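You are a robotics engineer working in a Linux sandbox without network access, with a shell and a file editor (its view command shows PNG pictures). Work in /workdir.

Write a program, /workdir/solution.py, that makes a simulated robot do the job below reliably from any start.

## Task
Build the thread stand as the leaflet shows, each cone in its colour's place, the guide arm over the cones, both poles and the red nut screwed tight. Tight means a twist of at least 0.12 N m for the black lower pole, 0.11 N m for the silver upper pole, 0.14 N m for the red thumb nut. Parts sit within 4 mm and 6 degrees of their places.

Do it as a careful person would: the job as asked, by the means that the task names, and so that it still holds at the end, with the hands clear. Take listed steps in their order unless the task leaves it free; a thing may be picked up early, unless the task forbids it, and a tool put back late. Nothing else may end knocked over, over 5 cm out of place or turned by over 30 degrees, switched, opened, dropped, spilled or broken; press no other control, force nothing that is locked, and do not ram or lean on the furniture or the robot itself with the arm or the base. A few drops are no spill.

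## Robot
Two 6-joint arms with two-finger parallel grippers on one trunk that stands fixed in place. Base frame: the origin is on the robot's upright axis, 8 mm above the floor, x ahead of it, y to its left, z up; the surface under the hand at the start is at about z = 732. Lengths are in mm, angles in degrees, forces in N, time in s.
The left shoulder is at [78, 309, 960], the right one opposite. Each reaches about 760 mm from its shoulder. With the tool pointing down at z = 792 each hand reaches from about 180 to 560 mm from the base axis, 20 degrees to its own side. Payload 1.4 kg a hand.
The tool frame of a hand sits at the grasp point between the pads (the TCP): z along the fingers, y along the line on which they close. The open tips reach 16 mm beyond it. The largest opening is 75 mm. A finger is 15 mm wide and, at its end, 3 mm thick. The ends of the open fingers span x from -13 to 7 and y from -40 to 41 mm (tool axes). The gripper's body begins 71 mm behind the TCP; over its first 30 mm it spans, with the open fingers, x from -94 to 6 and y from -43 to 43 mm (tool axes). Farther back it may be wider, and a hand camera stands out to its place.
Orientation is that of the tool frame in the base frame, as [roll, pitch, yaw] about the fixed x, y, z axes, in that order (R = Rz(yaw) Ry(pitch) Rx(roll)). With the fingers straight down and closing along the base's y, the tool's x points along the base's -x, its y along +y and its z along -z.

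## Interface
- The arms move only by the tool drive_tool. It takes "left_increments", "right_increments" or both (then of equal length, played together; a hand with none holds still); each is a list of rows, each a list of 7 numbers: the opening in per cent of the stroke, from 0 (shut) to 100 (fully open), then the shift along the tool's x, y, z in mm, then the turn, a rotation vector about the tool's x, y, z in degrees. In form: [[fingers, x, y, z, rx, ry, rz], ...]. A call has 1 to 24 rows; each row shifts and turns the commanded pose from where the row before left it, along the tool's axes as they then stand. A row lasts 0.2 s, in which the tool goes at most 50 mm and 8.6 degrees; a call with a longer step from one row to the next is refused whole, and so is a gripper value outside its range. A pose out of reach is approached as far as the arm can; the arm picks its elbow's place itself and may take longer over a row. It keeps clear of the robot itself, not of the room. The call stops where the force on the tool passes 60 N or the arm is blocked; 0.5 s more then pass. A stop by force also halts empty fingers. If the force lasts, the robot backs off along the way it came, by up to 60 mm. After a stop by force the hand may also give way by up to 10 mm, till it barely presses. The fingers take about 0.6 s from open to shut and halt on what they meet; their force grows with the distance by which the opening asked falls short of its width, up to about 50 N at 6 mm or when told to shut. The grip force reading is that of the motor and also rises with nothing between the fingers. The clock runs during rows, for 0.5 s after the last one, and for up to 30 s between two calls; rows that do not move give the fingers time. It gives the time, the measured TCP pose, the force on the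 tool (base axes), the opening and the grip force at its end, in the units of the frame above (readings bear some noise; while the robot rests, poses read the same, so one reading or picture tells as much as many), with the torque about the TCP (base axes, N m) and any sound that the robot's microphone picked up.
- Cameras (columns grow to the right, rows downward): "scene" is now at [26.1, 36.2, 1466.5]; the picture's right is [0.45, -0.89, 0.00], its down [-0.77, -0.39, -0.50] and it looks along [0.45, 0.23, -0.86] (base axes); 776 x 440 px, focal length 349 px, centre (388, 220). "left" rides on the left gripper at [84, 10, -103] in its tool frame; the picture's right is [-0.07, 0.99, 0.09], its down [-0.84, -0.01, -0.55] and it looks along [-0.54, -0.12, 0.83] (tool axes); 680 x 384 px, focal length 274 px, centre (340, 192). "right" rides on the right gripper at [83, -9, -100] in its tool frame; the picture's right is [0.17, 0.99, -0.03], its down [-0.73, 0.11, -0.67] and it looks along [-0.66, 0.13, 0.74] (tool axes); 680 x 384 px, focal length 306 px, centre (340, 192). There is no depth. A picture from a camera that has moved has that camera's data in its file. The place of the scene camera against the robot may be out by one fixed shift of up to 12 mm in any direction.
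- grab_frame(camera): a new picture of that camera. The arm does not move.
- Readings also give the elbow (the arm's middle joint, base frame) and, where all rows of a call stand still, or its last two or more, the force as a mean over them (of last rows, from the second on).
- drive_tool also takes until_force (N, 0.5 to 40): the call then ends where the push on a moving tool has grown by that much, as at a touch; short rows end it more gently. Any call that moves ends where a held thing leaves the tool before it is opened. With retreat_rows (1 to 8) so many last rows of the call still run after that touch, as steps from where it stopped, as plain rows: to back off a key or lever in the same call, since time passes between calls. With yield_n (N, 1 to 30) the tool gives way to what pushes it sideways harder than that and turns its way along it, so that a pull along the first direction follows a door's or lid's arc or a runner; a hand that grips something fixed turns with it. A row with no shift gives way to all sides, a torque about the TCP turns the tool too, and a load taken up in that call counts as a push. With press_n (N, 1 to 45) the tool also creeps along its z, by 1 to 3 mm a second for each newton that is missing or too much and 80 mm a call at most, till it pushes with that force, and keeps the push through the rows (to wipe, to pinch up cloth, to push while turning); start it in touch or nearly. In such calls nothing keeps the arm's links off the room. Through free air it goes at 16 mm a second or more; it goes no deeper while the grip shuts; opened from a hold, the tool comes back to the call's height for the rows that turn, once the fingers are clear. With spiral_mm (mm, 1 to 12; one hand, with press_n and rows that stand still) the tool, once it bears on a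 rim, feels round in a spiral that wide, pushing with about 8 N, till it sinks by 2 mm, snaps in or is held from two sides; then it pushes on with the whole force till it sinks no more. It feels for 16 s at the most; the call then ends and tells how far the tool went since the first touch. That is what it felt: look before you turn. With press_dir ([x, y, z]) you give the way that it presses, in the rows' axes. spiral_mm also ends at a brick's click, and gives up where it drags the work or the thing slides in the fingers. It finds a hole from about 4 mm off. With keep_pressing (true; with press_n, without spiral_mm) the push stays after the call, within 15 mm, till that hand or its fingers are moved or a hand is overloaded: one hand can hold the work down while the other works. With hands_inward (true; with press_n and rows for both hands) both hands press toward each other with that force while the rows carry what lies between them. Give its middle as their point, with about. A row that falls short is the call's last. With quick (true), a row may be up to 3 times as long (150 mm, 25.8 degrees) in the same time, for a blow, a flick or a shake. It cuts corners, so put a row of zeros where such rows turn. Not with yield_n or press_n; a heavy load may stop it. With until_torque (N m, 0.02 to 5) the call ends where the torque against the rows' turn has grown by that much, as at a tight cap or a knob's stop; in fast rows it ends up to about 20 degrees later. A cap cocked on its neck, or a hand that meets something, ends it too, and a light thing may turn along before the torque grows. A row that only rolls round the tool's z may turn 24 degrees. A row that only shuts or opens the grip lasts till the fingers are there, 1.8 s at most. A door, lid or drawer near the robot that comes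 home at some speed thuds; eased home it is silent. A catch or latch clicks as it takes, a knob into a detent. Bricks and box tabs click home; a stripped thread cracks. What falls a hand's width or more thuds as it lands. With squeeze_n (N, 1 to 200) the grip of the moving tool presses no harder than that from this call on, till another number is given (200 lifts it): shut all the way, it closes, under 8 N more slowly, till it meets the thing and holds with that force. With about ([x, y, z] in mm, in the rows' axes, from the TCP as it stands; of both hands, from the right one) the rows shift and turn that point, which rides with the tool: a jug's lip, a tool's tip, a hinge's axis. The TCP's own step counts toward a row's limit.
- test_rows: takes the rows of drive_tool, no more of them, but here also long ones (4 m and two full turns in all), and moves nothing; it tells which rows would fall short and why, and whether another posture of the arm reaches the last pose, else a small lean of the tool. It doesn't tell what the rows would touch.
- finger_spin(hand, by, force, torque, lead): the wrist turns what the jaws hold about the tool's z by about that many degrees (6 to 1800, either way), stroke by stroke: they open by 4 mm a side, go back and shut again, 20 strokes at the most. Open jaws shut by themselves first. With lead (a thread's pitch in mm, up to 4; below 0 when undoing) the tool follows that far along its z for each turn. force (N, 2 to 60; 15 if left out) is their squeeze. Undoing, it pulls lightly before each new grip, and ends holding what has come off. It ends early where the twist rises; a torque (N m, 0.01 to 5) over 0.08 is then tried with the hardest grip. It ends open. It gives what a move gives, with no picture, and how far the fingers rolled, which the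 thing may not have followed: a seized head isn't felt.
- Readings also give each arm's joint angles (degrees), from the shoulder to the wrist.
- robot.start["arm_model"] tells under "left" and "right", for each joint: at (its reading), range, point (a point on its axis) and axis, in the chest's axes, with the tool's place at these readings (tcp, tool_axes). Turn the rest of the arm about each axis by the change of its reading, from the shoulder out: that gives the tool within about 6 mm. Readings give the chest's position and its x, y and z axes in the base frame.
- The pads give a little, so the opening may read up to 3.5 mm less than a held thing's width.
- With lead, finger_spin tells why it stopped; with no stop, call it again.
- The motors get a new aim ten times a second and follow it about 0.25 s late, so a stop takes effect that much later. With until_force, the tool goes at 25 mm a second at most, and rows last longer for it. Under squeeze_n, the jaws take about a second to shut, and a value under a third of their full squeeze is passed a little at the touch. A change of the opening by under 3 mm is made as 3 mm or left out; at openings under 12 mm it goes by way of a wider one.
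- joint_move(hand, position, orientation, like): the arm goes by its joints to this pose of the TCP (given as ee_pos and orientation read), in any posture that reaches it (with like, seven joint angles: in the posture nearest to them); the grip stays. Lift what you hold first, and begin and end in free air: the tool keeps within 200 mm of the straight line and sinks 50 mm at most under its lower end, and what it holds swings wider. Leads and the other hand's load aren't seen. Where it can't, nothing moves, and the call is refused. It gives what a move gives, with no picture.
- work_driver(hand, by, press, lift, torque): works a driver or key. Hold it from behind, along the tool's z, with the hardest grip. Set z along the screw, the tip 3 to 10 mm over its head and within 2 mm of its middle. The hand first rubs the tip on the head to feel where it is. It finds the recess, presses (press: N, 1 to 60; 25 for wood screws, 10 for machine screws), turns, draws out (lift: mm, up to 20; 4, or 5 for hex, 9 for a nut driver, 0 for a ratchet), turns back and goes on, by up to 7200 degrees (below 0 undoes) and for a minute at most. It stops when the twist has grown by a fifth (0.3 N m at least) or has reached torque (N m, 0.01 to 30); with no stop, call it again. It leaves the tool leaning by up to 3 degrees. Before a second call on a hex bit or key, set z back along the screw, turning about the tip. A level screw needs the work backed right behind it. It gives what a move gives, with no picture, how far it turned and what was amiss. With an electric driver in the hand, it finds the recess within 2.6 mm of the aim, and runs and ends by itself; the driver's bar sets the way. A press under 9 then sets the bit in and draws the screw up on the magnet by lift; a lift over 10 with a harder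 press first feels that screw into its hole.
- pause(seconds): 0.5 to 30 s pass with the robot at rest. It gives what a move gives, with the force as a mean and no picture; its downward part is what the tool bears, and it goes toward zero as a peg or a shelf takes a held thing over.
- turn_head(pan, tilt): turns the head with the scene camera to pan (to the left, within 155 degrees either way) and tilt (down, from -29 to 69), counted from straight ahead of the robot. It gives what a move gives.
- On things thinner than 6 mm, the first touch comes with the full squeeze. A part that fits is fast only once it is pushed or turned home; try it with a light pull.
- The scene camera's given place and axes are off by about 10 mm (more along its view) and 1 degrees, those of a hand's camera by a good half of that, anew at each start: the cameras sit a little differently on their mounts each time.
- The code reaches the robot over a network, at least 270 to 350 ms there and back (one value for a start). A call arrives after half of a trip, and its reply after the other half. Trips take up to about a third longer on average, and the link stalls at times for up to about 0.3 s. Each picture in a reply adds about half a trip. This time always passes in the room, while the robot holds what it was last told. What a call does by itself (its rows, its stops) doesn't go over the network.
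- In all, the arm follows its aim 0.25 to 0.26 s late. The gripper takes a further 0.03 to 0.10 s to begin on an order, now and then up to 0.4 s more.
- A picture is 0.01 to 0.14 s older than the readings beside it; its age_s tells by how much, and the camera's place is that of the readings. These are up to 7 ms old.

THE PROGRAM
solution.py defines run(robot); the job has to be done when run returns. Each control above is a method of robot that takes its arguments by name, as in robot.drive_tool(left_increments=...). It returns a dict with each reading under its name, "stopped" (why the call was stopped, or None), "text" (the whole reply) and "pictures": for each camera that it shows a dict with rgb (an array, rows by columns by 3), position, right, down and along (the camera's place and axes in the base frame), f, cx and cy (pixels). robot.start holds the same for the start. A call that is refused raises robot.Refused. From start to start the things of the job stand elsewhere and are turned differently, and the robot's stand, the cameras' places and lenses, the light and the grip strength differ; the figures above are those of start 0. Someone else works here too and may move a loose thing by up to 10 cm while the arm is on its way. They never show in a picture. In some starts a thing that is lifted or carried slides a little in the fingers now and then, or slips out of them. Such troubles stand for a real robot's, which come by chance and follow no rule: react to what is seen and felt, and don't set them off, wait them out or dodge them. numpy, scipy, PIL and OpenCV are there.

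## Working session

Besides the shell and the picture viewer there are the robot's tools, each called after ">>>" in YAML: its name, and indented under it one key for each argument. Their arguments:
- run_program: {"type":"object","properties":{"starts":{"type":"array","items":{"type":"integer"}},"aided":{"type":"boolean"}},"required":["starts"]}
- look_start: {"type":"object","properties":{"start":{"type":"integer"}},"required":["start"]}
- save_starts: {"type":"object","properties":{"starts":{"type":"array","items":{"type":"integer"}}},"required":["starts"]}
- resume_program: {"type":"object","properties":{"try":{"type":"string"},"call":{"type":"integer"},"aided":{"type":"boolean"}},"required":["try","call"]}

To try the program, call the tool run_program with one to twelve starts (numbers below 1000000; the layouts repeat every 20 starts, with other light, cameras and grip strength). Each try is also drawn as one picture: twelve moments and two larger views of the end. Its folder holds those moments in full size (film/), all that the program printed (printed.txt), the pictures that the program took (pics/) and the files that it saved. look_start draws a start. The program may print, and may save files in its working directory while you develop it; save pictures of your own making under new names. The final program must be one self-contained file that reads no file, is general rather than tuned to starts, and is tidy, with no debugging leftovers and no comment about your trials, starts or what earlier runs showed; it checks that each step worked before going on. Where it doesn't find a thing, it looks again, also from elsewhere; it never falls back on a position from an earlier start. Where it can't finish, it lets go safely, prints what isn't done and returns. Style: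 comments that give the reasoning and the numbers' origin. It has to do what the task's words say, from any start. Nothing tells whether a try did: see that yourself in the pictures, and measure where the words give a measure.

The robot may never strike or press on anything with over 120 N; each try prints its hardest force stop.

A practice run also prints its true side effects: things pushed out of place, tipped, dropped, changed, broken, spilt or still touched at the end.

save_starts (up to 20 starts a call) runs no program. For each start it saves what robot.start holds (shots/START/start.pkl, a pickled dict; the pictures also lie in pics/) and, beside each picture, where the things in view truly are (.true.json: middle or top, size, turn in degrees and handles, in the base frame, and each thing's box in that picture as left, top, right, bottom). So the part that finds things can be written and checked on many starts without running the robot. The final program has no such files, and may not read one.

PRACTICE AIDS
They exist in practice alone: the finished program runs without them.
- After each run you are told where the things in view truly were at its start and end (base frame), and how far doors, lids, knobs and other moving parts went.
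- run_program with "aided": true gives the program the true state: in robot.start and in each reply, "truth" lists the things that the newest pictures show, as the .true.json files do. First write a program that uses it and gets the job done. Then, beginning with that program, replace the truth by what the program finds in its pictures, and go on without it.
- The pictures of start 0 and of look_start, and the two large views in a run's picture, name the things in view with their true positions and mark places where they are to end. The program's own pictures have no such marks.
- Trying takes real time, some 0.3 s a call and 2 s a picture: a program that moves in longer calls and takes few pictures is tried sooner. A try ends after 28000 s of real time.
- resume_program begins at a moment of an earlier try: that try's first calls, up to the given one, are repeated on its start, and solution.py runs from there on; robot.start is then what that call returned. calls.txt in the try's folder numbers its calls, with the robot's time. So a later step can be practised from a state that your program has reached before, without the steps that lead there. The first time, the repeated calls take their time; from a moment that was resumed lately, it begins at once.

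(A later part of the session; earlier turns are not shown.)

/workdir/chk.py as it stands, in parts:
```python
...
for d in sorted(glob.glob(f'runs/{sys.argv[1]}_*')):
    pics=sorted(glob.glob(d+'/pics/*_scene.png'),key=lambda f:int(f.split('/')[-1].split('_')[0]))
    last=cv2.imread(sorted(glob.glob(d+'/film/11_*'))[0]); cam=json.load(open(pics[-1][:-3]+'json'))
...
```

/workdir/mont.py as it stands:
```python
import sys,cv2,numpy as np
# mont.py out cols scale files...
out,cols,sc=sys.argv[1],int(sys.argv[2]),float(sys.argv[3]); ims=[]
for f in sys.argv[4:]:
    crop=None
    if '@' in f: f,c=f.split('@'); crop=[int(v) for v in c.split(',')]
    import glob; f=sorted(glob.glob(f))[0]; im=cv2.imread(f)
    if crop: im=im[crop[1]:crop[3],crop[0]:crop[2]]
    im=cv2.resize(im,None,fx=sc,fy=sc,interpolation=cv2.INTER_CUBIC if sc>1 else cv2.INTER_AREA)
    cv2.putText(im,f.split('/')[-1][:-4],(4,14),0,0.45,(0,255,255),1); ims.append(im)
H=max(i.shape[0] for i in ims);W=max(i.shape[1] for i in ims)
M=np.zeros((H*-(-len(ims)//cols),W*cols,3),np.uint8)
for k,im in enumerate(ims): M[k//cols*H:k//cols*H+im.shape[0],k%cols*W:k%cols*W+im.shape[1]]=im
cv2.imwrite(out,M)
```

```bash
cd /workdir && sed -n 575,640p src/e_find.py && cat src/d_world.py
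```

```text
    for thing, home in zip(parts, homes):
        thing.local = home
    blockers = world.blockers()
    shown = [t for t in [foot, *parts] if world.outline(view, t, blockers)]
    for width in (0.05, 1, 2.5) if foot in shown else ():
        belief.x, belief.P = before[0].copy(), np.zeros_like(before[1])
        foot.loosen(width * lying(3, 4, 0))
        world.fit(view, shown, blockers)
        fits.append((np.mean([t.support for t in shown + [foot] * 2]), foot.relative()))
    belief.x, belief.P = before
    support, T = max(fits, key=lambda fit: fit[0], default=(0, None))
    # A stand at rest gains up to 0.03 by the freedom, one that has slid by 2 mm more than 0.1.
    if support > 0.8 and support > fits[0][0] + 0.06:
        debug("stand moved", apart(foot.relative(), T), "%.2f>%.2f" % (fits[0][0], support))
        foot.put(world.table, T, lying(1, 0.7))
        for thing in parts:
            thing.loosen(0.3 * thing.leeway())
    else:
        for thing, place in zip(parts, places):
            thing.local = place


def fit_swing(world, view, guide):
    """Find how far the guide arm has swung on its pole: roughly by its green, then by its edges."""
    def swung(angle):
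        guide.local = turned(guide.home, Z * angle, apply(guide.home, guide.axis))
        return coverage(world, view, guide)

    world.belief.reset(guide.index, 0, np.zeros(6))
    swung(max(range(-180, 180, 3), key=swung))
    guide.loosen(0.6 * guide.leeway())
    return bool(world.fit(view, [guide], world.blockers()))


def in_plain_view(view, thing):
    """Whether most of a thing shows, and from above. At a grazing angle, things merge with those behind."""
    return thing.shown > 0.5 and unit(view.camera.pose()[:3, 3] - thing.point(thing.shape.middle))[2] > 0.33


def keep_up(world, view):
    """Track the known things in a picture. One that doesn't match is looked for close by. A loose
    one is forgotten if its colour has gone too: someone has moved it, or it never was there."""
    if view.camera.parent is world.head and any(t.built for t in world.things):
        follow_stand(world, view)
    found = world.track(view)
    for thing in list(world.things):
        if thing.match is None or thing.shown < 0.3:
            continue
        if isinstance(thing.parent, Arm):
            if (found or thing.parent is view.camera.parent) and thing.support < 0.85 and refit(world, view, thing):
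                found.append(thing)
            if thing in found and thing.kind in RODS and tilt_of(thing.pose()) < 15:
                follow_slide(world, view, thing)
        elif thing.kind == "guide arm" and thing.built and thing in found:
            # The nut lifts its drooping bar. A fit that is off by the bar's thickness still matches half its edges.
            if thing.support < 0.8 and view.camera.parent is not world.head:
                refit(world, view, thing)
        elif found and thing not in found and (thing.parent is not world.table or in_plain_view(view, thing)):
            if refit(world, view, thing):
                found.append(thing)
            elif thing.kind in ("foot", "rack"):
                relocate(world, view, thing)
            elif thing.parent is world.table and not has_colour(world, view, thing):
                world.miss(thing)
    return found


# ----------------------------------------------------------------------------
# Pictures.
# ----------------------------------------------------------------------------
class View:
    """One picture, with the camera frame that took it."""

    def __init__(self, picture, camera):
        self.camera, self.f = camera, float(picture["f"])
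        self.centre = np.array([picture["cx"], picture["cy"]]) - 0.5       # pixel centres lie on whole numbers
        self.rgb = np.asarray(picture["rgb"], np.float32)
        self.smooth = cv2.GaussianBlur(self.rgb, (0, 0), 0.6)
        self.size = np.array(self.rgb.shape[1::-1])
        # An edge must stand out from the camera's grain, which most neighbours differ by.
        self.grain = max(1.0, float(np.median(norm(self.smooth[::3, 2::3] - self.smooth[::3, :-2:3], axis=2))))
        self.maps, self.tones, self.changed, self.found = None, None, None, []

    def project(self, P, C=None):
        C = self.camera.pose() if C is None else C
        local = (P - C[:3, 3]) @ C[:3, :3]
        return local[..., :2] / np.maximum(local[..., 2:], 1.0) * self.f + self.centre

    def inside(self, uv, border=4):
        return ((uv > border) & (uv < self.size - 1 - border)).all(-1)

    def on_plane(self, uv, z):
        """Where the rays through these pixels meet a level plane."""
        C = self.camera.pose()
        flat = (np.asarray(uv, float) - self.centre) / self.f
        ray = np.concatenate([flat, np.ones_like(flat[..., :1])], -1) @ C[:3, :3].T
        return C[:3, 3] + ray * (z - C[2, 3]) / np.minimum(ray[..., 2:], -1e-3)

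    def edge_maps(self):
        """For eight directions, how clearly an edge crosses each pixel that way (0 to 1)."""
        if self.maps is None:
            soft = cv2.GaussianBlur(self.rgb, (0, 0), 1.0)
            gx, gy = cv2.Sobel(soft, -1, 1, 0, scale=1 / 8), cv2.Sobel(soft, -1, 0, 1, scale=1 / 8)
            xx, xy, yy = (np.einsum("ijk,ijk->ij", a, b) for a, b in ((gx, gx), (gx, gy), (gy, gy)))
            power = xx + yy + 1e-6
            strength = np.sqrt(power) / (np.sqrt(power) + 2 * self.grain) * power / (power + 0.3 * self.grain ** 2)
            c, s = (xx - yy) / power, 2 * xy / power
            self.maps = np.array([cv2.GaussianBlur(strength * np.maximum(c * np.cos(a) + s * np.sin(a), 0) ** 2,
                                                   (0, 0), 0.8) for a in np.arange(8, dtype=np.float32) * np.pi / 4])
        return self.maps

    def nearest_edges(self, uv, normals, reach):
        """For each point, how far along its normal the likeliest edge is, and a weight for it."""
        along = np.arange(-2.5 * reach - 2, 2.5 * reach + 2.01, 0.5)
        line = uv[:, None] + along[:, None] * normals[:, None]
        beside = normals[:, None, ::-1] * [1, -1]
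        profile = np.mean([cv2.remap(self.smooth, (line + k * beside).astype(np.float32), None, cv2.INTER_LINEAR,
                                     borderMode=cv2.BORDER_REPLICATE) for k in (-1, 0, 1)], axis=0)
        slope = norm(profile[:, 4:] - profile[:, :-4], axis=2) / self.grain
        left, mid, right, along = slope[:, :-2], slope[:, 1:-1], slope[:, 2:], along[3:-3]
        merit = (mid > left) * (mid >= right) * (mid > 1.8) * np.minimum(mid, 12) * np.exp(-0.5 * (along / reach) ** 2)
        best = np.arange(len(uv)), merit.argmax(1)
        left, mid, right, found = left[best], mid[best], right[best], merit[best] > 0
        offset = along[best[1]] + 0.25 * (left - right) / np.minimum(left - 2 * mid + right, -1e-6)
        return np.where(found, offset, 0), np.where(found, np.minimum(mid / 7, 1), 0)


class Outline:
    """The visible edge points of a body in one picture, in the body's frame."""

    def __init__(self, body, view, points, tangents, sure):
        self.body, self.view, self.points, self.tangents, self.sure = body, view, points, tangents, sure

    def predict(self, C, camera_twists):
        """Pixels, normals, and how the pixels move with the state (n x 2 x state)."""
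        body, view = self.body, self.view
        T = body.pose()
        P = apply(T, self.points * body.scale())
        uv = view.project(P, C)
        normals = unit(view.project(P + 0.1 * self.tangents @ T[:3, :3].T, C) - uv)[:, ::-1] * [1, -1]
        depth = np.maximum((P - C[:3, 3]) @ C[:3, 2], 1.0)
        per_mm = (view.f * C[:3, :2].T - (uv - view.centre)[:, :, None] * C[:3, 2]) / depth[:, None, None]
        J = np.concatenate([per_mm, np.cross(P[:, None], per_mm)], 2).reshape(-1, 6) @ (body.twists() - camera_twists)
        J = J.reshape(len(P), 2, -1)
        if body.size is not None:
            J[:, :, body.size[0]] = np.einsum("nij,nj->ni", per_mm, P - body.root().pose()[:3, 3])
        return uv, normals, J


def hand_bodies(T, gap):
    """(shape, pose, scale) of the fingers, the palm and the camera with the tool at T."""
    fingers = [(shape, T @ pose(p=Y * side * gap / 2), 1.0) for side, shape in FINGERS.items()]
    return fingers + [(PALM, T, 1.0), (HOUSING, T, 1.0)]


class World:
    """The belief, the bodies that it is about, and the fitting of pictures to them."""
    FOUND = 0.55        # a fit in the right place finds 0.7 to 1 of its edges, one in clutter about 0.3

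    def __init__(self, start):
        self.belief = belief = Belief()
        self.table, self.head = Table(belief), Head(belief)
        self.size = belief.add([1.0], [0.025])
        self.leaflet_size = belief.add([1.0], [0.0])
        self.arms = {hand: Arm(belief, hand, start) for hand in HANDS}
        # The spreads of the cameras' places are the task's figures.
        self.cameras = {"scene": Frame(self.head, np.eye(4), [7, 7, 11, 0.8, 0.8, 0.8])}
        for hand, arm in self.arms.items():
            mount = inv(read_pose(start, hand)) @ camera_pose(start["pictures"][hand])
            self.cameras[hand] = Frame(arm, mount, [4, 4, 4, 0.4, 0.4, 0.4])
        self.things = []
        self.missed = {}            # for a kind, the body of the one that was last missed
        self.phantoms = []          # (kind, place) of dismissed finds
        self.tried = []             # (kind, Hold) of each grasp since a part was last seated
        self.unseen_height = 120.0  # hands stay this far over the table until the survey is done
        self.backdrop = None        # an earlier picture from the head
        self.table_patches = []     # outlines of where the head has seen the table's grey

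    def table_z(self):
        return self.table.pose()[2, 3]

    def add(self, kind, parent, local, spread):
        self.things.append(Thing(kind, self.leaflet_size if kind == "leaflet" else self.size, parent, local, spread))
        return self.things[-1]

    def forget(self, thing):
        for rider in [t for t in self.things if t.parent is thing]:
            self.forget(rider)
        self.things.remove(thing)
        self.belief.reset(thing.index, 0, np.zeros(6))
        self.belief.free += list(thing.index)

    def miss(self, thing):
        """Forget a thing that has left its place."""
        self.missed[thing.kind] = thing.shape, thing.pose(), thing.scale()
        self.forget(thing)

    def dismiss(self, thing):
        """Forget a find that a closer look didn't bear out, and don't be fooled by it again."""
        self.phantoms.append((thing.kind, thing.point(thing.shape.middle)))
        if thing in self.things:
            self.forget(thing)

    def all(self, kind):
        return [t for t in self.things if t.kind == kind]

    def one(self, kind):
        return next(iter(self.all(kind)), None)

    def held(self, hand):
        return next((t for t in self.things if t.parent is self.arms[hand]), None)

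    def arm_bodies(self, hand, q=None, gap=None):
        arm = self.arms[hand]
        frames = arm.frames(q)
        return (hand_bodies(frames[6], arm.gap if gap is None else gap)
                + [(WRIST, frames[3], 1.0), (FOREARM, frames[2], 1.0), (UPPER_ARM, frames[1], 1.0)])

    def robot_bodies(self, hands=HANDS):
        return [body for hand in hands for body in self.arm_bodies(hand)] + [(TRUNK, np.eye(4), 1.0)]

    def view(self, name, picture):
        read = camera_pose(picture)
        if name == "scene":
            self.head.read = read
        else:
            self.arms[name].moved_to(read @ inv(self.cameras[name].local))
        return View(picture, self.cameras[name])

    def blockers(self, hands=HANDS):
        """All that can hide an edge: (shape, inverse pose, scale, thing or None)."""
        return ([(t.shape, inv(t.pose()), t.scale(), t) for t in self.things]
                + [(shape, inv(T), 1.0, None) for shape, T, _ in self.robot_bodies(hands)])

    def visible(self, P, eye, blockers, owner=None):
        """Which points the eye sees. Other bodies are grown, since their edges confuse too."""
        seen = np.ones(len(P), bool)
        middle = P.mean(0)
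        width, way = norm(P - middle, axis=1).max(), unit(middle - eye)
        for shape, into, scale, thing in blockers:
            local_eye = apply(into, eye) / scale
            to_middle = shape.middle - local_eye
            if shape is HOUSING and norm(to_middle) < 75:
                continue        # the eye's own
            if norm(to_middle) ** 2 - (to_middle @ into[:3, :3] @ way) ** 2 < (shape.radius + 2 * width + 5) ** 2:
                grow = -0.15 if thing is not None and (thing is owner or thing.kind in CARRIERS) else 1.0
                seen &= ~shape.hides(apply(into, P) / scale, local_eye, grow)
        return seen

    def outline(self, view, body, blockers):
        """The body's visible edges, or None if too little of it shows."""
        C, T, scale = view.camera.pose(), body.pose(), body.scale()
        eye = apply(inv(T), C[:3, 3]) / scale
        points, tangents, sure = body.shape.edges(eye, norm(eye - body.shape.middle) / view.f)
        P = apply(T, points * scale)
        # Closer than 65 mm, the model's own errors would be more than a pixel.
        seen = view.inside(view.project(P, C)) & ((P - C[:3, 3]) @ C[:3, 2] > 65)
        if seen.any():
            seen[seen] = self.visible(P[seen], C[:3, 3], blockers, body)
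            body.shown = seen.sum() / max(1, (~body.shape.hides(points, eye, -0.15)).sum())
        return Outline(body, view, points[seen], tangents[seen], sure[seen]) if (seen & sure).sum() >= 8 else None

    def predict(self, view, outlines):
        C, V = view.camera.pose(), view.camera.twists()
        return [outline.predict(C, V) for outline in outlines]

    def search(self, view, outlines, ignore=None):
        """Move the state to where the outlines lie best on edges, within its doubt."""
        belief = self.belief
        uv, normals, J = (np.concatenate(column) for column in zip(*self.predict(view, outlines)))
        some = np.linspace(0, len(uv) - 1, min(len(uv), 160)).astype(int)
        uv, normals, J = uv[some], normals[some], J[some].reshape(2 * len(some), -1)
        # The few ways in which the doubt can shift the picture, and by how many pixels each.
        JP = J @ belief.P
        power, modes = np.linalg.eigh(JP @ J.T)
        keep = np.flatnonzero(power > 0.6 ** 2 * len(uv))[::-1][:6]
        if not len(keep):
            return
        power, modes = power[keep], modes[:, keep]
        pixels = np.sqrt(power / len(uv))
        maps = view.edge_maps() if ignore is None else view.edge_maps() * ~ignore
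        way = np.round(np.arctan2(normals[:, 1], normals[:, 0]) / np.pi * 8).astype(int) % 8

        def merit(tries):
            at = np.clip(np.round(uv + ((tries * np.sqrt(power)) @ modes.T).reshape(len(tries), -1, 2)),
                         0, view.size - 1).astype(int)
            return maps[way, at[..., 1], at[..., 0]].mean(1) - 0.004 * (tries ** 2).sum(1)

        step = 1.5
        while np.prod(2 * np.floor(3.2 * pixels / step) + 1) > 12000:
            step *= 1.1
        tries = np.array(list(itertools.product(*[np.arange(-n, n + 1) * step / p
                                                  for p, n in zip(pixels, np.floor(3.2 * pixels / step))])))
        best = tries[np.argsort(-merit(tries))[:12]]
        random = np.random.default_rng(0)
        for width in step * 0.6 ** np.arange(1, 6):
            near = best[:, None] + random.normal(size=(len(best), 50, len(keep))) * np.minimum(width / pixels, 1)
            near[:, 0] = best
            merits = merit(near.reshape(-1, len(keep))).reshape(len(best), -1)
            best = near[np.arange(len(best)), merits.argmax(1)]
        belief.x += JP.T @ modes @ (best[merits.max(1).argmax()] / np.sqrt(power))

    def refine(self, view, outlines, prior):
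        """Iterated Kalman update from the state prior. Returns the covariance that goes with
        the new state, and which points of each outline lie on edges."""
        belief = self.belief
        for reach in (2.5, 1.8, 1.3, 1.0, 0.8):
            rows, misfits, hits = [], [], []
            for outline, (uv, normals, J) in zip(outlines, self.predict(view, outlines)):
                offset, weight = view.nearest_edges(uv, normals, reach)
                hits.append((np.abs(offset) < 1.1) & (weight > 0))
                weight = np.sqrt(weight * min(1, 80 / len(uv))) / (1 + (1.5 * offset / reach) ** 2) / (0.5 * reach)
                # Edge errors aren't independent: the model is good to 0.2 mm, and steel mirrors what is
                # behind it, so a whole outline may be shifted, swollen or tapered. Take that part out.
                distance = norm(apply(outline.body.pose(), outline.points.mean(0)) - view.camera.pose()[:3, 3])
                outward = (uv - uv.mean(0)) / (norm(uv.std(0)) + 1e-6)
                swell = np.sign((outward * normals).sum(1, keepdims=True)) * (2.5 if outline.body.kind in STEEL else 1)
                common = np.c_[normals, swell, swell * outward]
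                u, s, _ = np.linalg.svd(common * weight[:, None] * np.hypot(0.15, 0.15 * view.f / distance), False)
                block = np.c_[np.einsum("ni,nij->nj", normals, J), offset] * weight[:, None]
                block -= u @ ((1 - 1 / np.sqrt(1 + s * s))[:, None] * (u.T @ block))
                rows.append(block[:, :-1])
                misfits.append(block[:, -1])
            H, misfit = np.vstack(rows), np.concatenate(misfits)
            used = np.flatnonzero(H.any(0) & (belief.P.diagonal() > 0))
            H, P = H[:, used], belief.P[used]
            information = H.T @ H
            gain = np.linalg.solve(np.eye(len(used)) + P[:, used] @ information, P).T
            belief.x = prior + gain @ H.T @ (misfit + H @ (belief.x - prior)[used])
        P = belief.P - gain @ information @ P
        return (P + P.T) / 2, hits

    def fit(self, view, bodies, blockers, accept=None, ignore=None):
        """Fit bodies to a picture together, and keep what is learnt from those that match."""
        belief, prior = self.belief, self.belief.x.copy()
        outlines = [o for o in (self.outline(view, body, blockers) for body in bodies) if o]
        if not outlines:
            return []
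        self.search(view, outlines, ignore)
        while outlines:
            P, hits = self.refine(view, outlines, prior)
            for outline, hit in zip(outlines, hits):
                outline.body.match, outline.body.support = hit[outline.sure].mean(), hit.mean()
            good = [o for o in outlines if o.body.match >= self.FOUND and (accept is None or accept(o.body))]
            if len(good) == len(outlines):
                belief.P = P
                return [o.body for o in good]
            if sum(min(len(o.points), 60) for o in good) < 0.35 * sum(min(len(o.points), 60) for o in outlines):
                break
            outlines = good
        belief.x = prior
        return []

    def fit_fingers(self, view, hand):
        return len(self.fit(view, [Finger(self.arms[hand], side) for side in FINGERS], [])) == 2

    def fit_camera(self, view, things):
        """Fit well known things together. If most of them don't match, try again with more play in the arm."""
        belief, arm, fits = self.belief, view.camera.parent, []
        prior = belief.x, belief.P
        for play in (0, 5):
            belief.x, belief.P = prior[0].copy(), prior[1].copy()
            if play:
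                arm.strain(play)
            found = self.fit(view, things, self.blockers())
            shown = [t for t in things if t.match is not None and t.parent is not arm]
            share = np.average([t in found for t in shown], weights=[t.shown for t in shown]) if shown else 1
            fits.append((share - 0.04 * play, found, belief.x, belief.P, [(t.match, t.support) for t in things]))
            if share > 0.65 or arm is self.head:
                break
        _, found, belief.x, belief.P, matches = max(fits, key=lambda fit: fit[0])
        for thing, match in zip(things, matches):
            thing.match, thing.support = match
        return found

    def track(self, view):
        """Fit a picture to the known things: the well known ones together, which fixes the
        camera, then each doubtful one by itself. Returns those that were found."""
        for thing in self.things:
            thing.shown, thing.match = 0.0, None
            if thing.parent is self.table:
                thing.loosen(lying(0.04, 0.01 * (thing.kind in CARRIERS), 0))
        steady = [t for t in self.things if t.steady or t.root() is not t and not t.built
                  or t.parent is self.table and self.unseen_height and t.kind != "leaflet"]
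        found = self.fit_camera(view, steady)
        for thing in sorted(self.things, key=lambda t: -t.shape.radius):
            if thing not in steady and thing.kind != "leaflet":
                found += self.fit(view, [thing], self.blockers(), lambda t: has_colour(self, view, t))
        for thing in self.things:
            thing.absorb()
            thing.steady |= thing in found and view.camera.parent is not self.head
        return found
```

```bash
cd /workdir && grep -n "def table_stops" -A42 src/h_plan.py; grep -n "THREADS =" -B3 -A2 src/*.py; grep -n '"upper pole"\|"lower pole"' src/b_shapes.py src/h_plan.py; grep -n "UPPER_TOP\b.*=\|LOWER_TOP\b.*=" src/b_shapes.py; grep -n "class Room" -A62 src/f_motion.py; grep -n "def look" -A8 src/f_motion.py
```

```text
168:def table_stops(world, thing, tilts, only=None, reserved=()):
169-    """Stops on the bare table, with the part's top tilted so far away from the arm or toward it."""
170-    return [Stop(world, thing, T, 30, only, reserved) for tilt in tilts
171-            for spin in ((0, -90, 90, 180) if thing.kind == "guide arm" else (0, 180) if tilt % 180 else (0,))
172-            for T in free_poses(world, thing, turn(Z * spin) @ turn(Y * tilt))]
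173-
174-
175-def rests(thing):
176-    """The tilts at which a part may be put down. One that stands on its head is righted by way of lying.
177-    The wrist can't quite lay it flat from there, but it sinks onto its side from 14 degrees short."""
178-    tilt, upright = tilt_of(thing.pose()), [0] * (thing.kind != "spindle")
179-    if thing.kind not in FALLEN_TILTS or (tilt < FALLEN and upright):
180-        return upright
181-    flat = FALLEN_TILTS[thing.kind][-1]
182-    return upright + ([flat, flat + 14, 180] if tilt > 180 - FALLEN else [flat])
183-
184-
185-def plan_carry(world, thing, goal, detours=True):
186-    """The first Carry on the easiest way to a goal Stop, with the cost of the whole way (inf if there is none).
187-    Where no one hold suits both ends, the part is set down on the table and taken anew."""
188-    source = Stop(world, thing, thing.pose(), GRIPS[thing.kind].lift)
189-    direct = easiest_carry(source, goal)
190-    detour = 90 if "pole" in thing.kind else 40     # a pole left standing by itself may topple
191-    if not detours or direct.cost <= source.cost + goal.cost + detour:
192-        return direct
193-    stops = table_stops(world, thing, rests(thing))
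194-    best = {stop: easiest_carry(stop, goal) for stop in [source, *stops]}
195-    for _, a, b in itertools.product(range(3), best, stops):
196-        first = easiest_carry(a, b)
197-        if first.cost + detour + best[b].cost < best[a].cost:
198-            best[a] = first._replace(cost=first.cost + detour + best[b].cost)
199-    return best[source]
200-
201-
202-def plan_strokes(world, thing):
203-    """(Hold, first yaw, last yaw) of the widest clockwise stroke on a part that is screwed."""
204-    grip, T, best = GRIPS[thing.kind], thing.pose(), (-np.inf, None)
205-    for hand in HANDS:
206-        room = Room(world, hand, [thing], close_work=True)
207-        for pitch, place in itertools.product(range(0, 85, 6), grip.places[:2]):
208-            hold, run = Hold(hand, *place, pitch), []
209-            for yaw in heading(T[:3, 3] - room.arm.root) + np.arange(-50, 51, 10):
210-                tool = hold.tool(thing, shifted(T, -Z * 4), yaw)      # it sinks as it is screwed
src/b_shapes.py-75-SPINDLE_LENGTH, EYELET_STEM = 104.5, 4.3
src/b_shapes.py-76-SPINDLE_REST, CENTRE_REST, CONE_REST = 3.4, 36.0, 22.8      # heights over the foot's underside, once built
src/b_shapes.py-77-# How far a screwed part goes down over its stud, and how much of that takes turning.
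src/b_shapes.py:78:THREADS = {"lower pole": (11.6, 4.0), "upper pole": (9.4, 3.4), "nut": (9.6, 7.9)}
src/b_shapes.py-79-LEAFLET_UP = np.array([0, np.sin(30 * RAD), np.cos(30 * RAD)])   # it leans back by 30 degrees
src/b_shapes.py-80-
src/b_shapes.py:78:THREADS = {"lower pole": (11.6, 4.0), "upper pole": (9.4, 3.4), "nut": (9.6, 7.9)}
src/b_shapes.py:135:    "lower pole": lathe([(8.25, 0, 8.25, LOWER_SHOULDER), (3.65, LOWER_SHOULDER, 3.65, LOWER_TOP)], [0, 1],
src/b_shapes.py:137:    "upper pole": lathe([(7.5, 0, 7.5, UPPER_SHOULDER), (3.65, UPPER_SHOULDER, 3.65, UPPER_TOP)], [0, 1],
src/b_shapes.py:141:STEEL = ("spindle", "upper pole")
src/b_shapes.py:142:RODS = (*STEEL, "lower pole")
src/h_plan.py:18:    "lower pole": Grip([(95, 11), (65, 11), (30, 11)], 16.5, HARD),
src/h_plan.py:19:    "upper pole": Grip([(70, 11), (45, 11), (22, 11)], 15.0, HARD),
73:LOWER_SHOULDER, LOWER_TOP = 119.0, 130.0
74:UPPER_SHOULDER, UPPER_TOP = 99.3, 128.0
14:class Room:
15-    """All that one arm has to keep clear of, as points, frozen at this moment."""
16-
17-    def __init__(self, world, hand, without=(), close_work=False, reserved=()):
18-        """For close work the other arm is taken to be out of the way, and the fingers, which then move
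19-        slowly and under the camera, need a third of the clearance. reserved: more bodies to avoid."""
20-        self.world, self.hand, self.arm, self.close_work = world, hand, world.arms[hand], close_work
21-        things = [t for t in world.things if t not in without and t.root().parent is not self.arm]
22-        # A thing that is missed may still be where it was, until it is found again.
23-        missed = [body for kind, body in world.missed.items() if len(world.all(kind)) < KIT[kind] and not close_work]
24-        bodies = [*bodies_of(things), *missed, *reserved, *world.robot_bodies([] if close_work else [OTHER[hand]])]
25-        self.points = np.vstack([apply(T, shape.cloud * scale) for shape, T, scale in bodies])
26-        self.squares, self.floor = (self.points ** 2).sum(1), world.table_z() + world.unseen_height
27-        held = world.held(hand)
28-        self.load = [] if held is None or held in without else [(held.shape, held.relative(), held.scale())]
29-
30-    def clearance(self, bodies, enough=60.0):
31-        """The least distance of some bodies from the room, or enough if it is more."""
32-        for shape, T, scale in bodies:
33-            middle = apply(T, shape.middle * scale)
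34-            enough = min(enough, (shape.cloud @ T[2, :3]).min() * scale + T[2, 3] - self.floor)
35-            reach = shape.radius * scale + max(enough, 0)
36-            P = self.points[self.squares - self.points @ (2 * middle) < reach ** 2 - middle @ middle]
37-            P = apply(inv(T), P) / scale
38-            P = P[((P > shape.low - max(enough, 0)) & (P < shape.high + max(enough, 0))).all(1)]
39-            if len(P):
40-                enough = min(enough, shape.distance(P).min() * scale)
41-        return enough
42-
43-    def around(self, q, gap=None, enough=60.0):
44-        """The clearance of the arm and its load at these joint angles."""
45-        bodies = self.world.arm_bodies(self.hand, q, gap)[:-1]
46-        tool = bodies[2][1]
47-        if self.close_work:
48-            enough, bodies = 3 * self.clearance(bodies[:2], enough / 3), bodies[2:]
49-        return self.clearance(bodies + [(shape, tool @ T, scale) for shape, T, scale in self.load], enough)
50-
51-    def along(self, poses, gap=None, enough=60.0):
52-        """The least clearance on straight lines through some tool poses; -99 if out of reach."""
53-        for A, B in zip(poses, poses[1:]):
54-            for share in np.linspace(0, 1, int(max(apart(A, B)) / 12) + 2):
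55-                q = self.arm.solve(between(A, B, share))
56-                if joint_room(q) < 0:
57-                    return -99.0
58-                enough = self.around(q, gap, enough)
59-                if enough < 0:
60-                    return enough
61-        return enough
62-
63-    def route(self, start, goal, margin):
64-        """Joint angles to pass on the way, found by growing a tree from both ends, or None.
65-        The margin that is asked grows from what there is at the ends."""
66-        ends = [(self.arm.pose(q)[:3, 3], min(0.7 * c, c - 1.5)) for q in (start, goal) for c in [self.around(q)]]
67-        random, trees = np.random.default_rng(0), [[[start]], [[goal]]]
68-
69-        def spare(q):
70-            at = self.arm.pose(q)[:3, 3]
71-            return self.around(q) - min(margin, *(least + 0.007 * margin * norm(at - end) for end, least in ends))
72-
73-        def passable(a, b):
74-            length, done = np.abs(b - a) @ LEVERS, 0.0
75-            while done < length:
76-                more = spare(a + (b - a) * done / length)
141:    def look(self, camera):
142-        view = self.picture(camera)
143-        view.found = keep_up(self.world, view)
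144-        if view.found:
145-            find_missing(self.world, view)
146-        return view
147-
148-    def rows(self, hand, angles):
149-        """The rows that lead through a series of joint readings."""
```

```bash
cd /workdir && P=runs/039_start535/pics && L=$(ls $P/*_scene.png | sed 's/.*\///' | sort -n | awk -F_ '$1<935') && echo $L | sed 's/_scene.png//g' && F=""; for f in $(echo $L | tr ' ' '\n' | sed -n '4,22p'); do F="$F $P/$f@400,100,600,260"; done; for f in 907 916 925; do F="$F $P/${f}_scene.png@400,100,600,260"; done; python3 mont.py m.png 6 1.35 $F
```

```text
000 005 007 009 059 117 141 146 185 268 276 291 334 368 390 421 422 448 449 475 476 501 502 543 580 606 647 686 727 768 808 838 871 906 907 911 916 925
```

View /workdir/m.png

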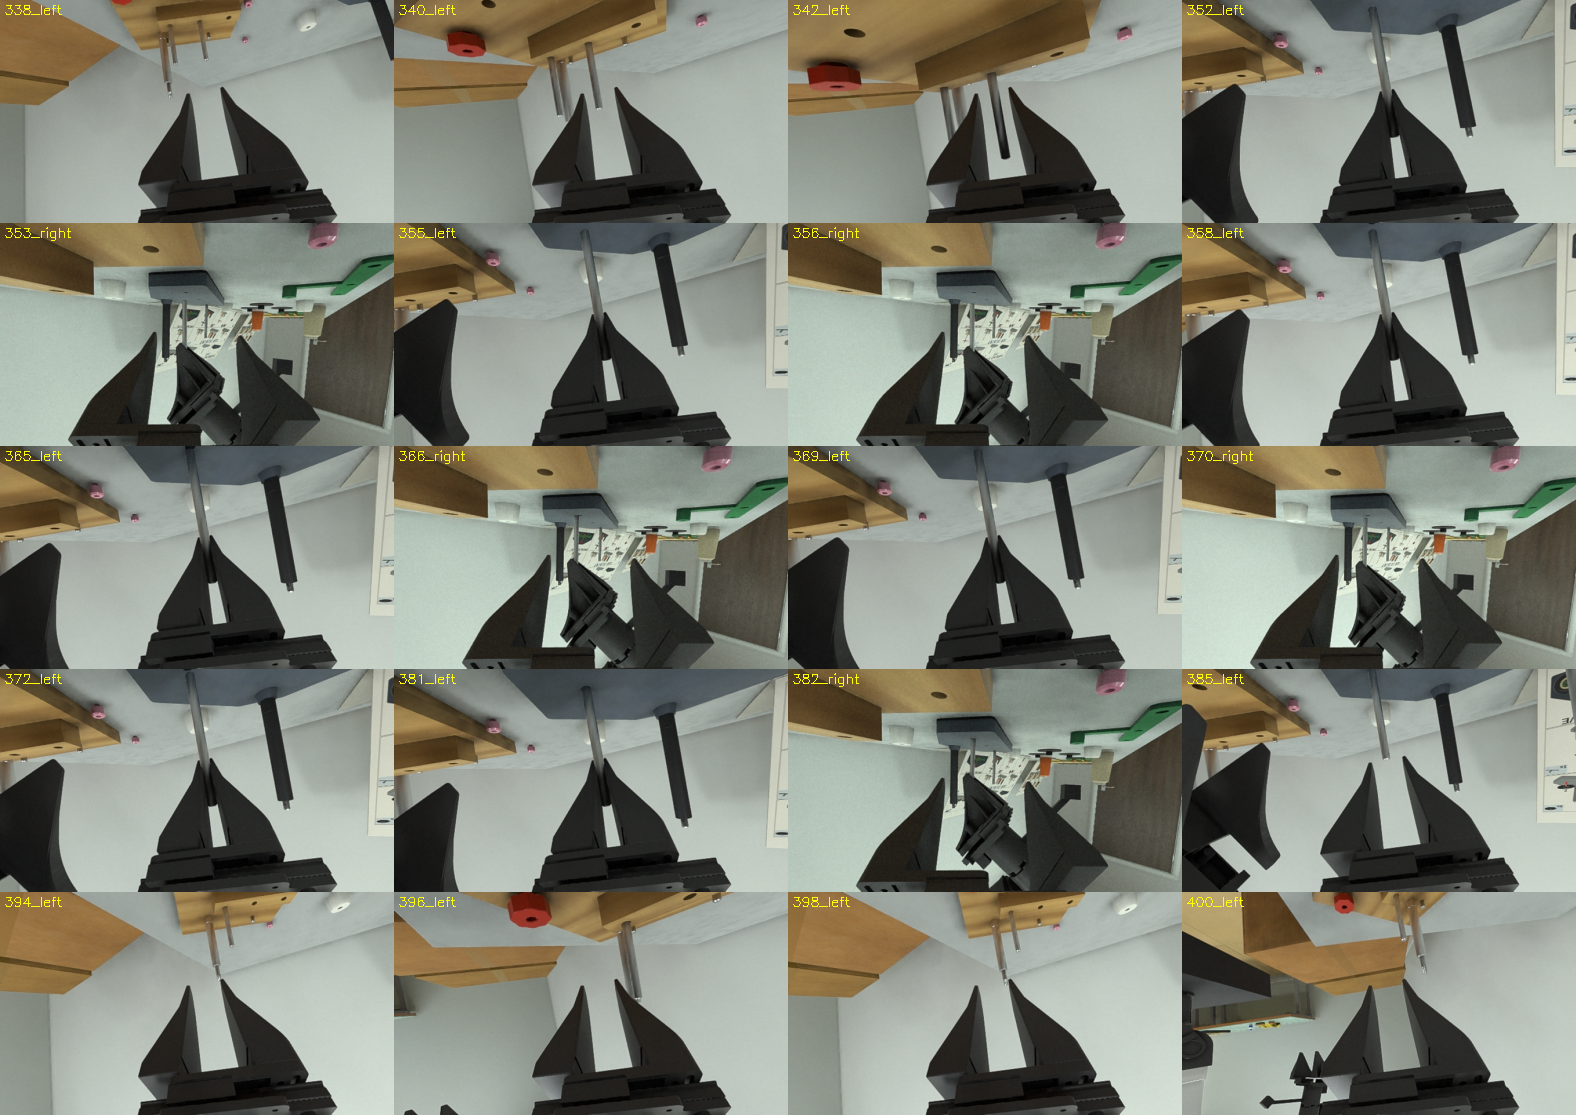

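```bash
cd /workdir && P=runs/039_start535/pics && L=$(ls $P/*.png | sed 's/.*\///' | sort -n | awk -F_ '$1>334 && $1<421') && echo $L && F=""; for f in $(echo $L | tr ' ' '\n' | grep -v scene | sed -n '1,20p'); do F="$F $P/$f"; done; python3 mont.py m.png 4 0.58 $F
```

```text
338_left.png 340_left.png 342_left.png 352_left.png 353_right.png 355_left.png 356_right.png 358_left.png 365_left.png 366_right.png 368_scene.png 369_left.png 370_right.png 372_left.png 381_left.png 382_right.png 385_left.png 390_scene.png 394_left.png 396_left.png 398_left.png 400_left.png 402_left.png 404_left.png 406_left.png
```

View /workdir/m.png

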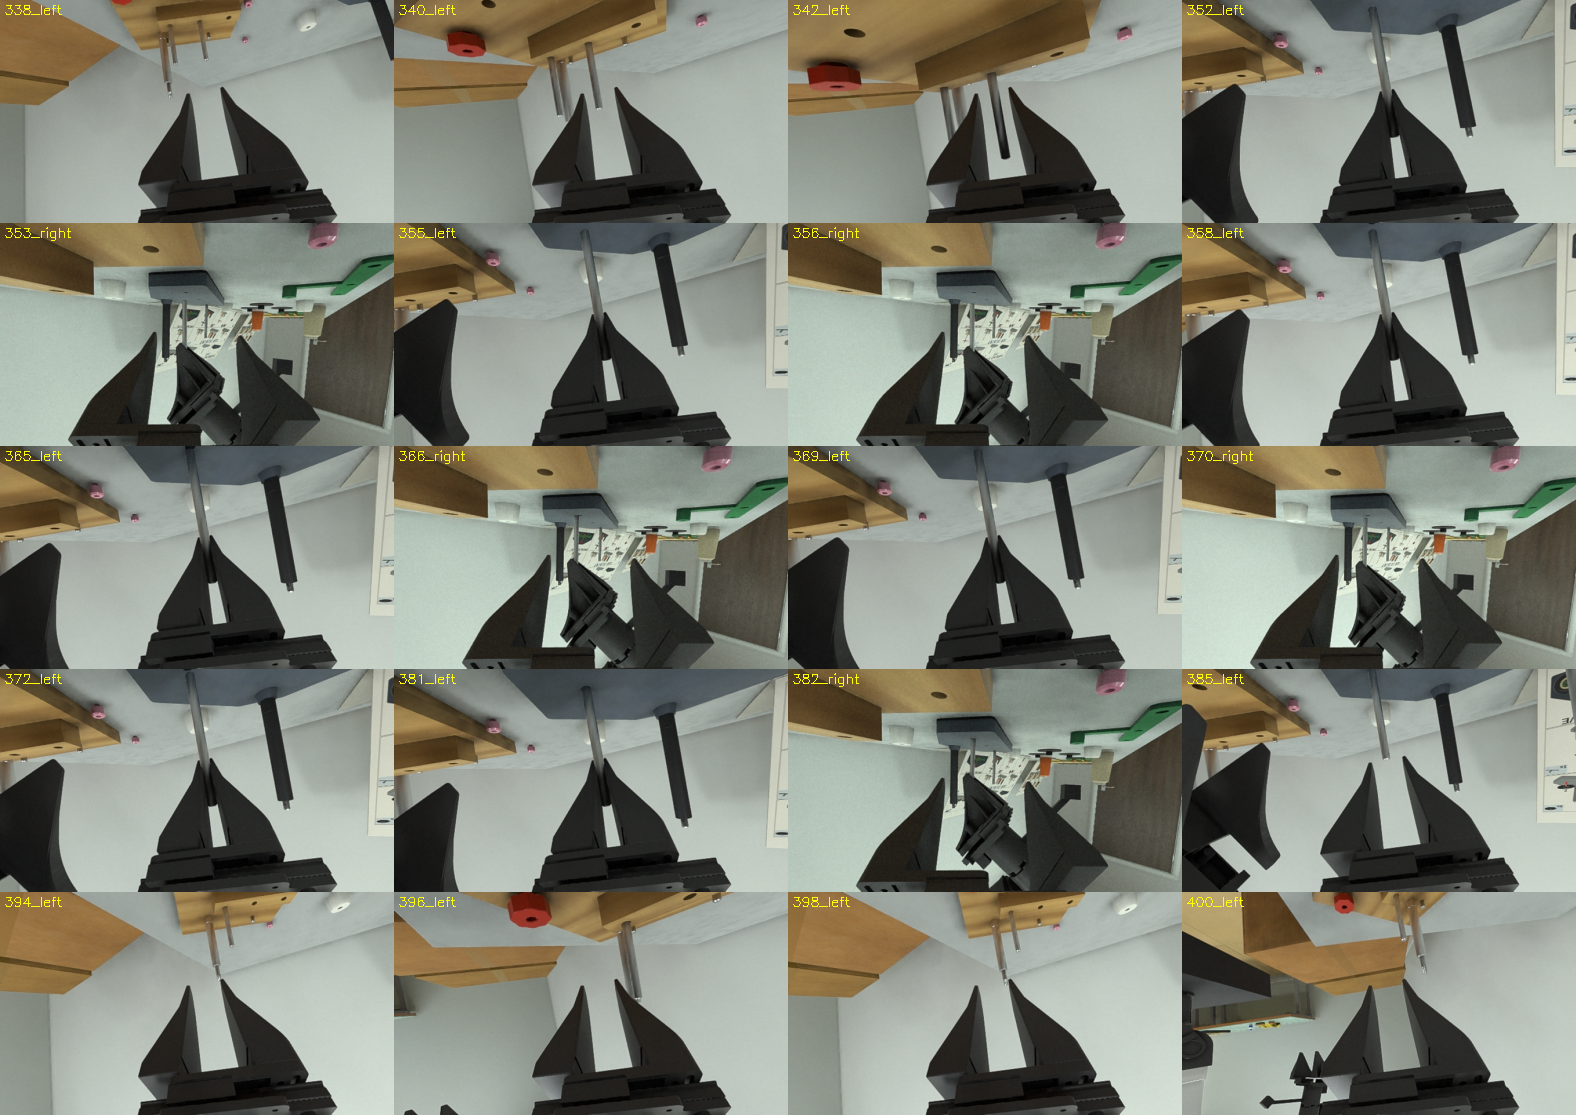

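```bash
cd /workdir && cat mock.py && sed -n 8,32p src/h_plan.py && grep -n "RACK_" src/b_shapes.py | head && grep -n "class Thing" -A62 src/c_kin.py && grep -n "def free_poses" -A24 src/h_plan.py
```

```text
"""re-run the program that made a run on its logged replies (same code => same calls)"""
import pickle,cv2
class Done(BaseException): pass
class Mock:
    class Refused(Exception): pass
    def __init__(s,d):
        s.d=d;f=open(f'/workdir/runs/{d}/d/log.pkl','rb');s.L=[]
        while True:
            try: s.L.append(pickle.load(f))
            except EOFError: break
        s.i=0;s.n=s.L[0][0];s.start=s.load(s.L[0][3])
    def load(s,r):
        r=dict(r);r['pictures']={c:dict(p,rgb=cv2.imread(f'/workdir/runs/{s.d}/'+p['rgb'])[...,::-1]) for c,p in r['pictures'].items()};return r
    def __getattr__(s,name):
        def f(**kw):
            s.i+=1
            if s.i>=len(s.L): raise Done('end')
            s.n,nm,k,r=s.L[s.i]
            if nm!=name or k.get('camera')!=kw.get('camera'): raise Done(('diverged',s.n,nm,name))
            return s.load(r)
        return f
    """How a kind of part is held. places: where on its axis the pads may take it, and how far
    behind their tips (low parts get the very tips); lift: what frees it from where it stands."""

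    def __init__(self, places, width, squeeze, lift=30.0):
        self.places, self.width, self.squeeze, self.lift = places, width, squeeze, lift
        self.gap = min(STROKE, width + 18)


HARD = 200      # as a squeeze: no limit, which gives about 50 N
GRIPS = {
    "lower pole": Grip([(95, 11), (65, 11), (30, 11)], 16.5, HARD),
    "upper pole": Grip([(70, 11), (45, 11), (22, 11)], 15.0, HARD),
    "spindle": Grip([(60, 11), (85, 11), (25, 11)], 7.4, HARD, lift=55), "dish": Grip([(9, 0)], 20.2, 40),
    "centre": Grip([(12, 0), (20, 0), (20, 7)], 35.0, 30), "guide arm": Grip([(9.5, 0)], 20.6, 50),
    "nut": Grip([(8, 0), (13, 3.5)], 28.5, 26), "eyelet": Grip([(9.5, 0), (12.5, 3.5)], 13.8, 25),
    "foot": Grip([(FOOT_TOP + 5.5, 0)], 23.0, HARD, lift=0), **{cone: Grip([(76, 9)], 46.0, 25) for cone in CONES},
}
YAWS = np.array(sorted(range(-100, 101, 10), key=abs))      # from the arm's own direction
PITCHES = sorted({*range(-180, 180, 6), 45, 51, 56})    # finer where the arm reaches farthest
BEST_PITCH = 36     # leaves the wrist mid-range over the stand and the camera a good view


def tool_at(point, yaw, pitch, bite, floor=0.0):
    """The tool pose that has a point between the pads, bite behind the tips, which stay off the floor.
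    At the very tips it is the lower corner of a leaning pad that holds."""
68:RACK_TOP, RACK_BLOCK_TOP = 20.9, 45.4
69:RACK_SPINDLES = [(x, -2.3, 7.5) for x in (-71.7, -23.9, 23.9)]
94:    return Shape([slab(board, 0, RACK_TOP), slab(block, RACK_TOP, RACK_BLOCK_TOP)], (),
95:                 [(4.3, RACK_TOP, x, -69.2) for x, _, _ in RACK_SPINDLES],
96:                 rim(board, (0, RACK_TOP)) + rim(block, (RACK_TOP, RACK_BLOCK_TOP))[:2], step=8.0)
253:class Thing(Frame):
254-    """A part of the kit: on the table, on another part or in a hand."""
255-
256-    def __init__(self, kind, size, parent, local, spread):
257-        super().__init__(parent, local, spread)
258-        self.kind, self.shape, self.size = kind, SHAPES[kind], size
259-        self.axis = np.array([*{"guide arm": GUIDE_HUB, "foot": FOOT_STUD}.get(kind, (0, 0)), 0.0])     # where it mates
260-        self.shown = 0.0        # share of its edges that the last picture should have shown
261-        self.match = None       # share of those that it did show; None if out of sight
262-        self.support = 0.0      # the same with its faint edges counted in
263-        self.steady = False     # a hand's camera has seen it since it last moved
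264-        self.examined = False   # and the face that it rests on has been checked
265-        self.sighting = None    # the head's picture in which it turned up
266-        self.built = False
267-        self.home = local       # where it was last put, on its parent
268-        self.twist = None       # N m to which it has been screwed tight
269-
270-    def scale(self):
271-        return self.belief.x[self.size][0]
272-
273-    def relative(self):
274-        T = super().relative()
275-        if isinstance(self.parent, Thing):
276-            T[:3, 3] *= self.scale()
277-        return T
278-
279-    def root(self):
280-        return self.parent.root() if isinstance(self.parent, Thing) else self
281-
282-    def point(self, local):
283-        return apply(self.pose(), np.multiply(local, self.scale()))
284-
285-    def put(self, parent, local, spread):
286-        self.parent, self.local, self.steady, self.examined, self.sighting = parent, local, False, False, None
287-        if isinstance(parent, Thing):
288-            self.local = pose(local[:3, :3], local[:3, 3] / self.scale())
289-        self.home = self.local
290-        self.belief.reset(self.index, 0, spread)
291-
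292-    def loosen(self, spread):
293-        self.belief.loosen(self.index, spread)
294-
295-    def absorb(self):
296-        """Take the filter's correction into the pose, so that the next one is small again."""
297-        self.local = nudged(self.local, self.belief.x[self.index])
298-        self.belief.x[self.index] = 0
299-
300-    def doubt(self, pivot, shift, tilt):
301-        """Independent errors of the pose, as columns: shifts, and turns about a pivot in the parent's frame."""
302-        errors = np.diag(np.r_[shift, tilt].astype(float))
303-        errors[:3, 3:] = np.cross(np.diag(tilt) * RAD, self.relative()[:3, 3] - pivot).T
304-        return errors
305-
306-    def leeway(self):
307-        """How it may have moved unnoticed. In a hand it slides down or pivots between the pads;
308-        on a pin or in a hole it rocks. The guide arm swings and droops, but keeps its height, as a tight part does."""
309-        if isinstance(self.parent, Arm):
310-            slide = np.r_[3 * self.parent.pose()[2, :3], 0, 0, 0]
311-            return np.c_[self.doubt(Z * 8, (1.2, 0.2, 1.2), (0.5, 4, 0.5)), slide]
312-        if isinstance(self.parent, Thing):
313-            pivot = apply(self.relative(), self.axis)
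314-            if self.kind == "guide arm":
315-                return self.doubt(pivot, (0.5, 0.5, 0.2), (1.5, 0.5, 5))
150:def free_poses(world, thing, R):
151-    """Roomy poses on the table: between the arms, and close in front of each, where its wrist turns farthest.
152-    R is the part's turn as the nearer arm sees it."""
153-    others = KDTree(np.vstack([t.point(t.shape.cloud)[:, :2] for t in world.things if t is not thing]))
154-    own, options = thing.shape.cloud[::len(thing.shape.cloud) // 80 + 1] * thing.scale(), []
155-    # A standing part could topple over the table's edge; a lying one may roll a little toward its neighbours.
156-    margin, least = (50, 25) if on_its_side(pose(R)) else (25 + thing.shape.radius, 18)
157-    for spot in itertools.product(range(250, 600, 20), range(-400, 620, 20), [world.table_z()]):
158-        if max(depth_in(patch, spot) for patch in world.table_patches) > margin:
159-            away = turn(Z * heading(spot - ROOTS[nearest_hand(spot)]))
160-            T = shifted(resting_pose(thing.kind, away @ R, thing.scale()), spot)
161-            room = others.query(apply(T, own)[:, :2])[0].min()
162-            options += [(min(room, 70), T)] * int(room > least)
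163-    best = {np.argmax([room - 0.35 * norm(T[:2, 3] - wish) for room, T in options])
164-            for wish in ((380, 0), (300, 0), (470, 0), (320, 300), (320, -300)) if options}
165-    return [options[i][1] for i in best]
166-
167-
168-def table_stops(world, thing, tilts, only=None, reserved=()):
169-    """Stops on the bare table, with the part's top tilted so far away from the arm or toward it."""
170-    return [Stop(world, thing, T, 30, only, reserved) for tilt in tilts
171-            for spin in ((0, -90, 90, 180) if thing.kind == "guide arm" else (0, 180) if tilt % 180 else (0,))
172-            for T in free_poses(world, thing, turn(Z * spin) @ turn(Y * tilt))]
173-
174-
```

```bash
cd /workdir && P=runs/039_start536/pics && ls $P/*.png | sed 's/.*\///; s/.png//' | sort -n | awk -F_ '$1>900 && $1<1130 {printf "%s%s ", $1, substr($2,1,1)}'; echo; P=runs/038_start511/pics && ls $P/*.png | sed 's/.*\///; s/.png//' | sort -n | awk -F_ '$2=="scene" {printf "%s ", $1}'
```

```text
902r 903l 905r 910r 911l 914r 915l 916s 920r 922r 932r 940r 945r 950r 960r 967r 973r 978r 984r 993s 994r 1003s 1004r 1014s 1017l 1019l 1021l 1030l 1037l 1041r 1043r 1046s 1047s 1050r 1052r 1055s 1056s 1059r 1061r 1064s 1065s 1068r 1070r 1073s 1074s 1077l 1079l 1081l 1089l 1090r 1092l 1100l 1101r 1104l 1108s 1111r 1113r 1115r 1124r 1125l 1127r 
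000 005 007 009 058 091 136 228 236 245 286 329 373 416 448 485 530 567 614 648 676 706 740 822 829 838 900 931 1066 1084 1100 1101 1135 1142 1151 1196 1207 1208 1224 1225 1236 1237 1297 1328 1352 
```

```bash
cd /workdir && P=runs/039_start536/pics && Q=runs/038_start511/pics; python3 mont.py m.png 4 0.58 $P/1021_l*png $P/1041_r*png $P/1043_r*png $P/1052_r*png $P/1061_r*png $P/1070_r*png $P/1081_l*png runs/039_start535/pics/1197_right.png $(ls $Q/*.png | sed 's/.*\///' | sort -n | awk -F_ -v q=$Q '($1>1196 && $1<1207)||($1>1216 && $1<1224) {print q"/"$0}' | head -n 8)
```

```text
(no output)
```

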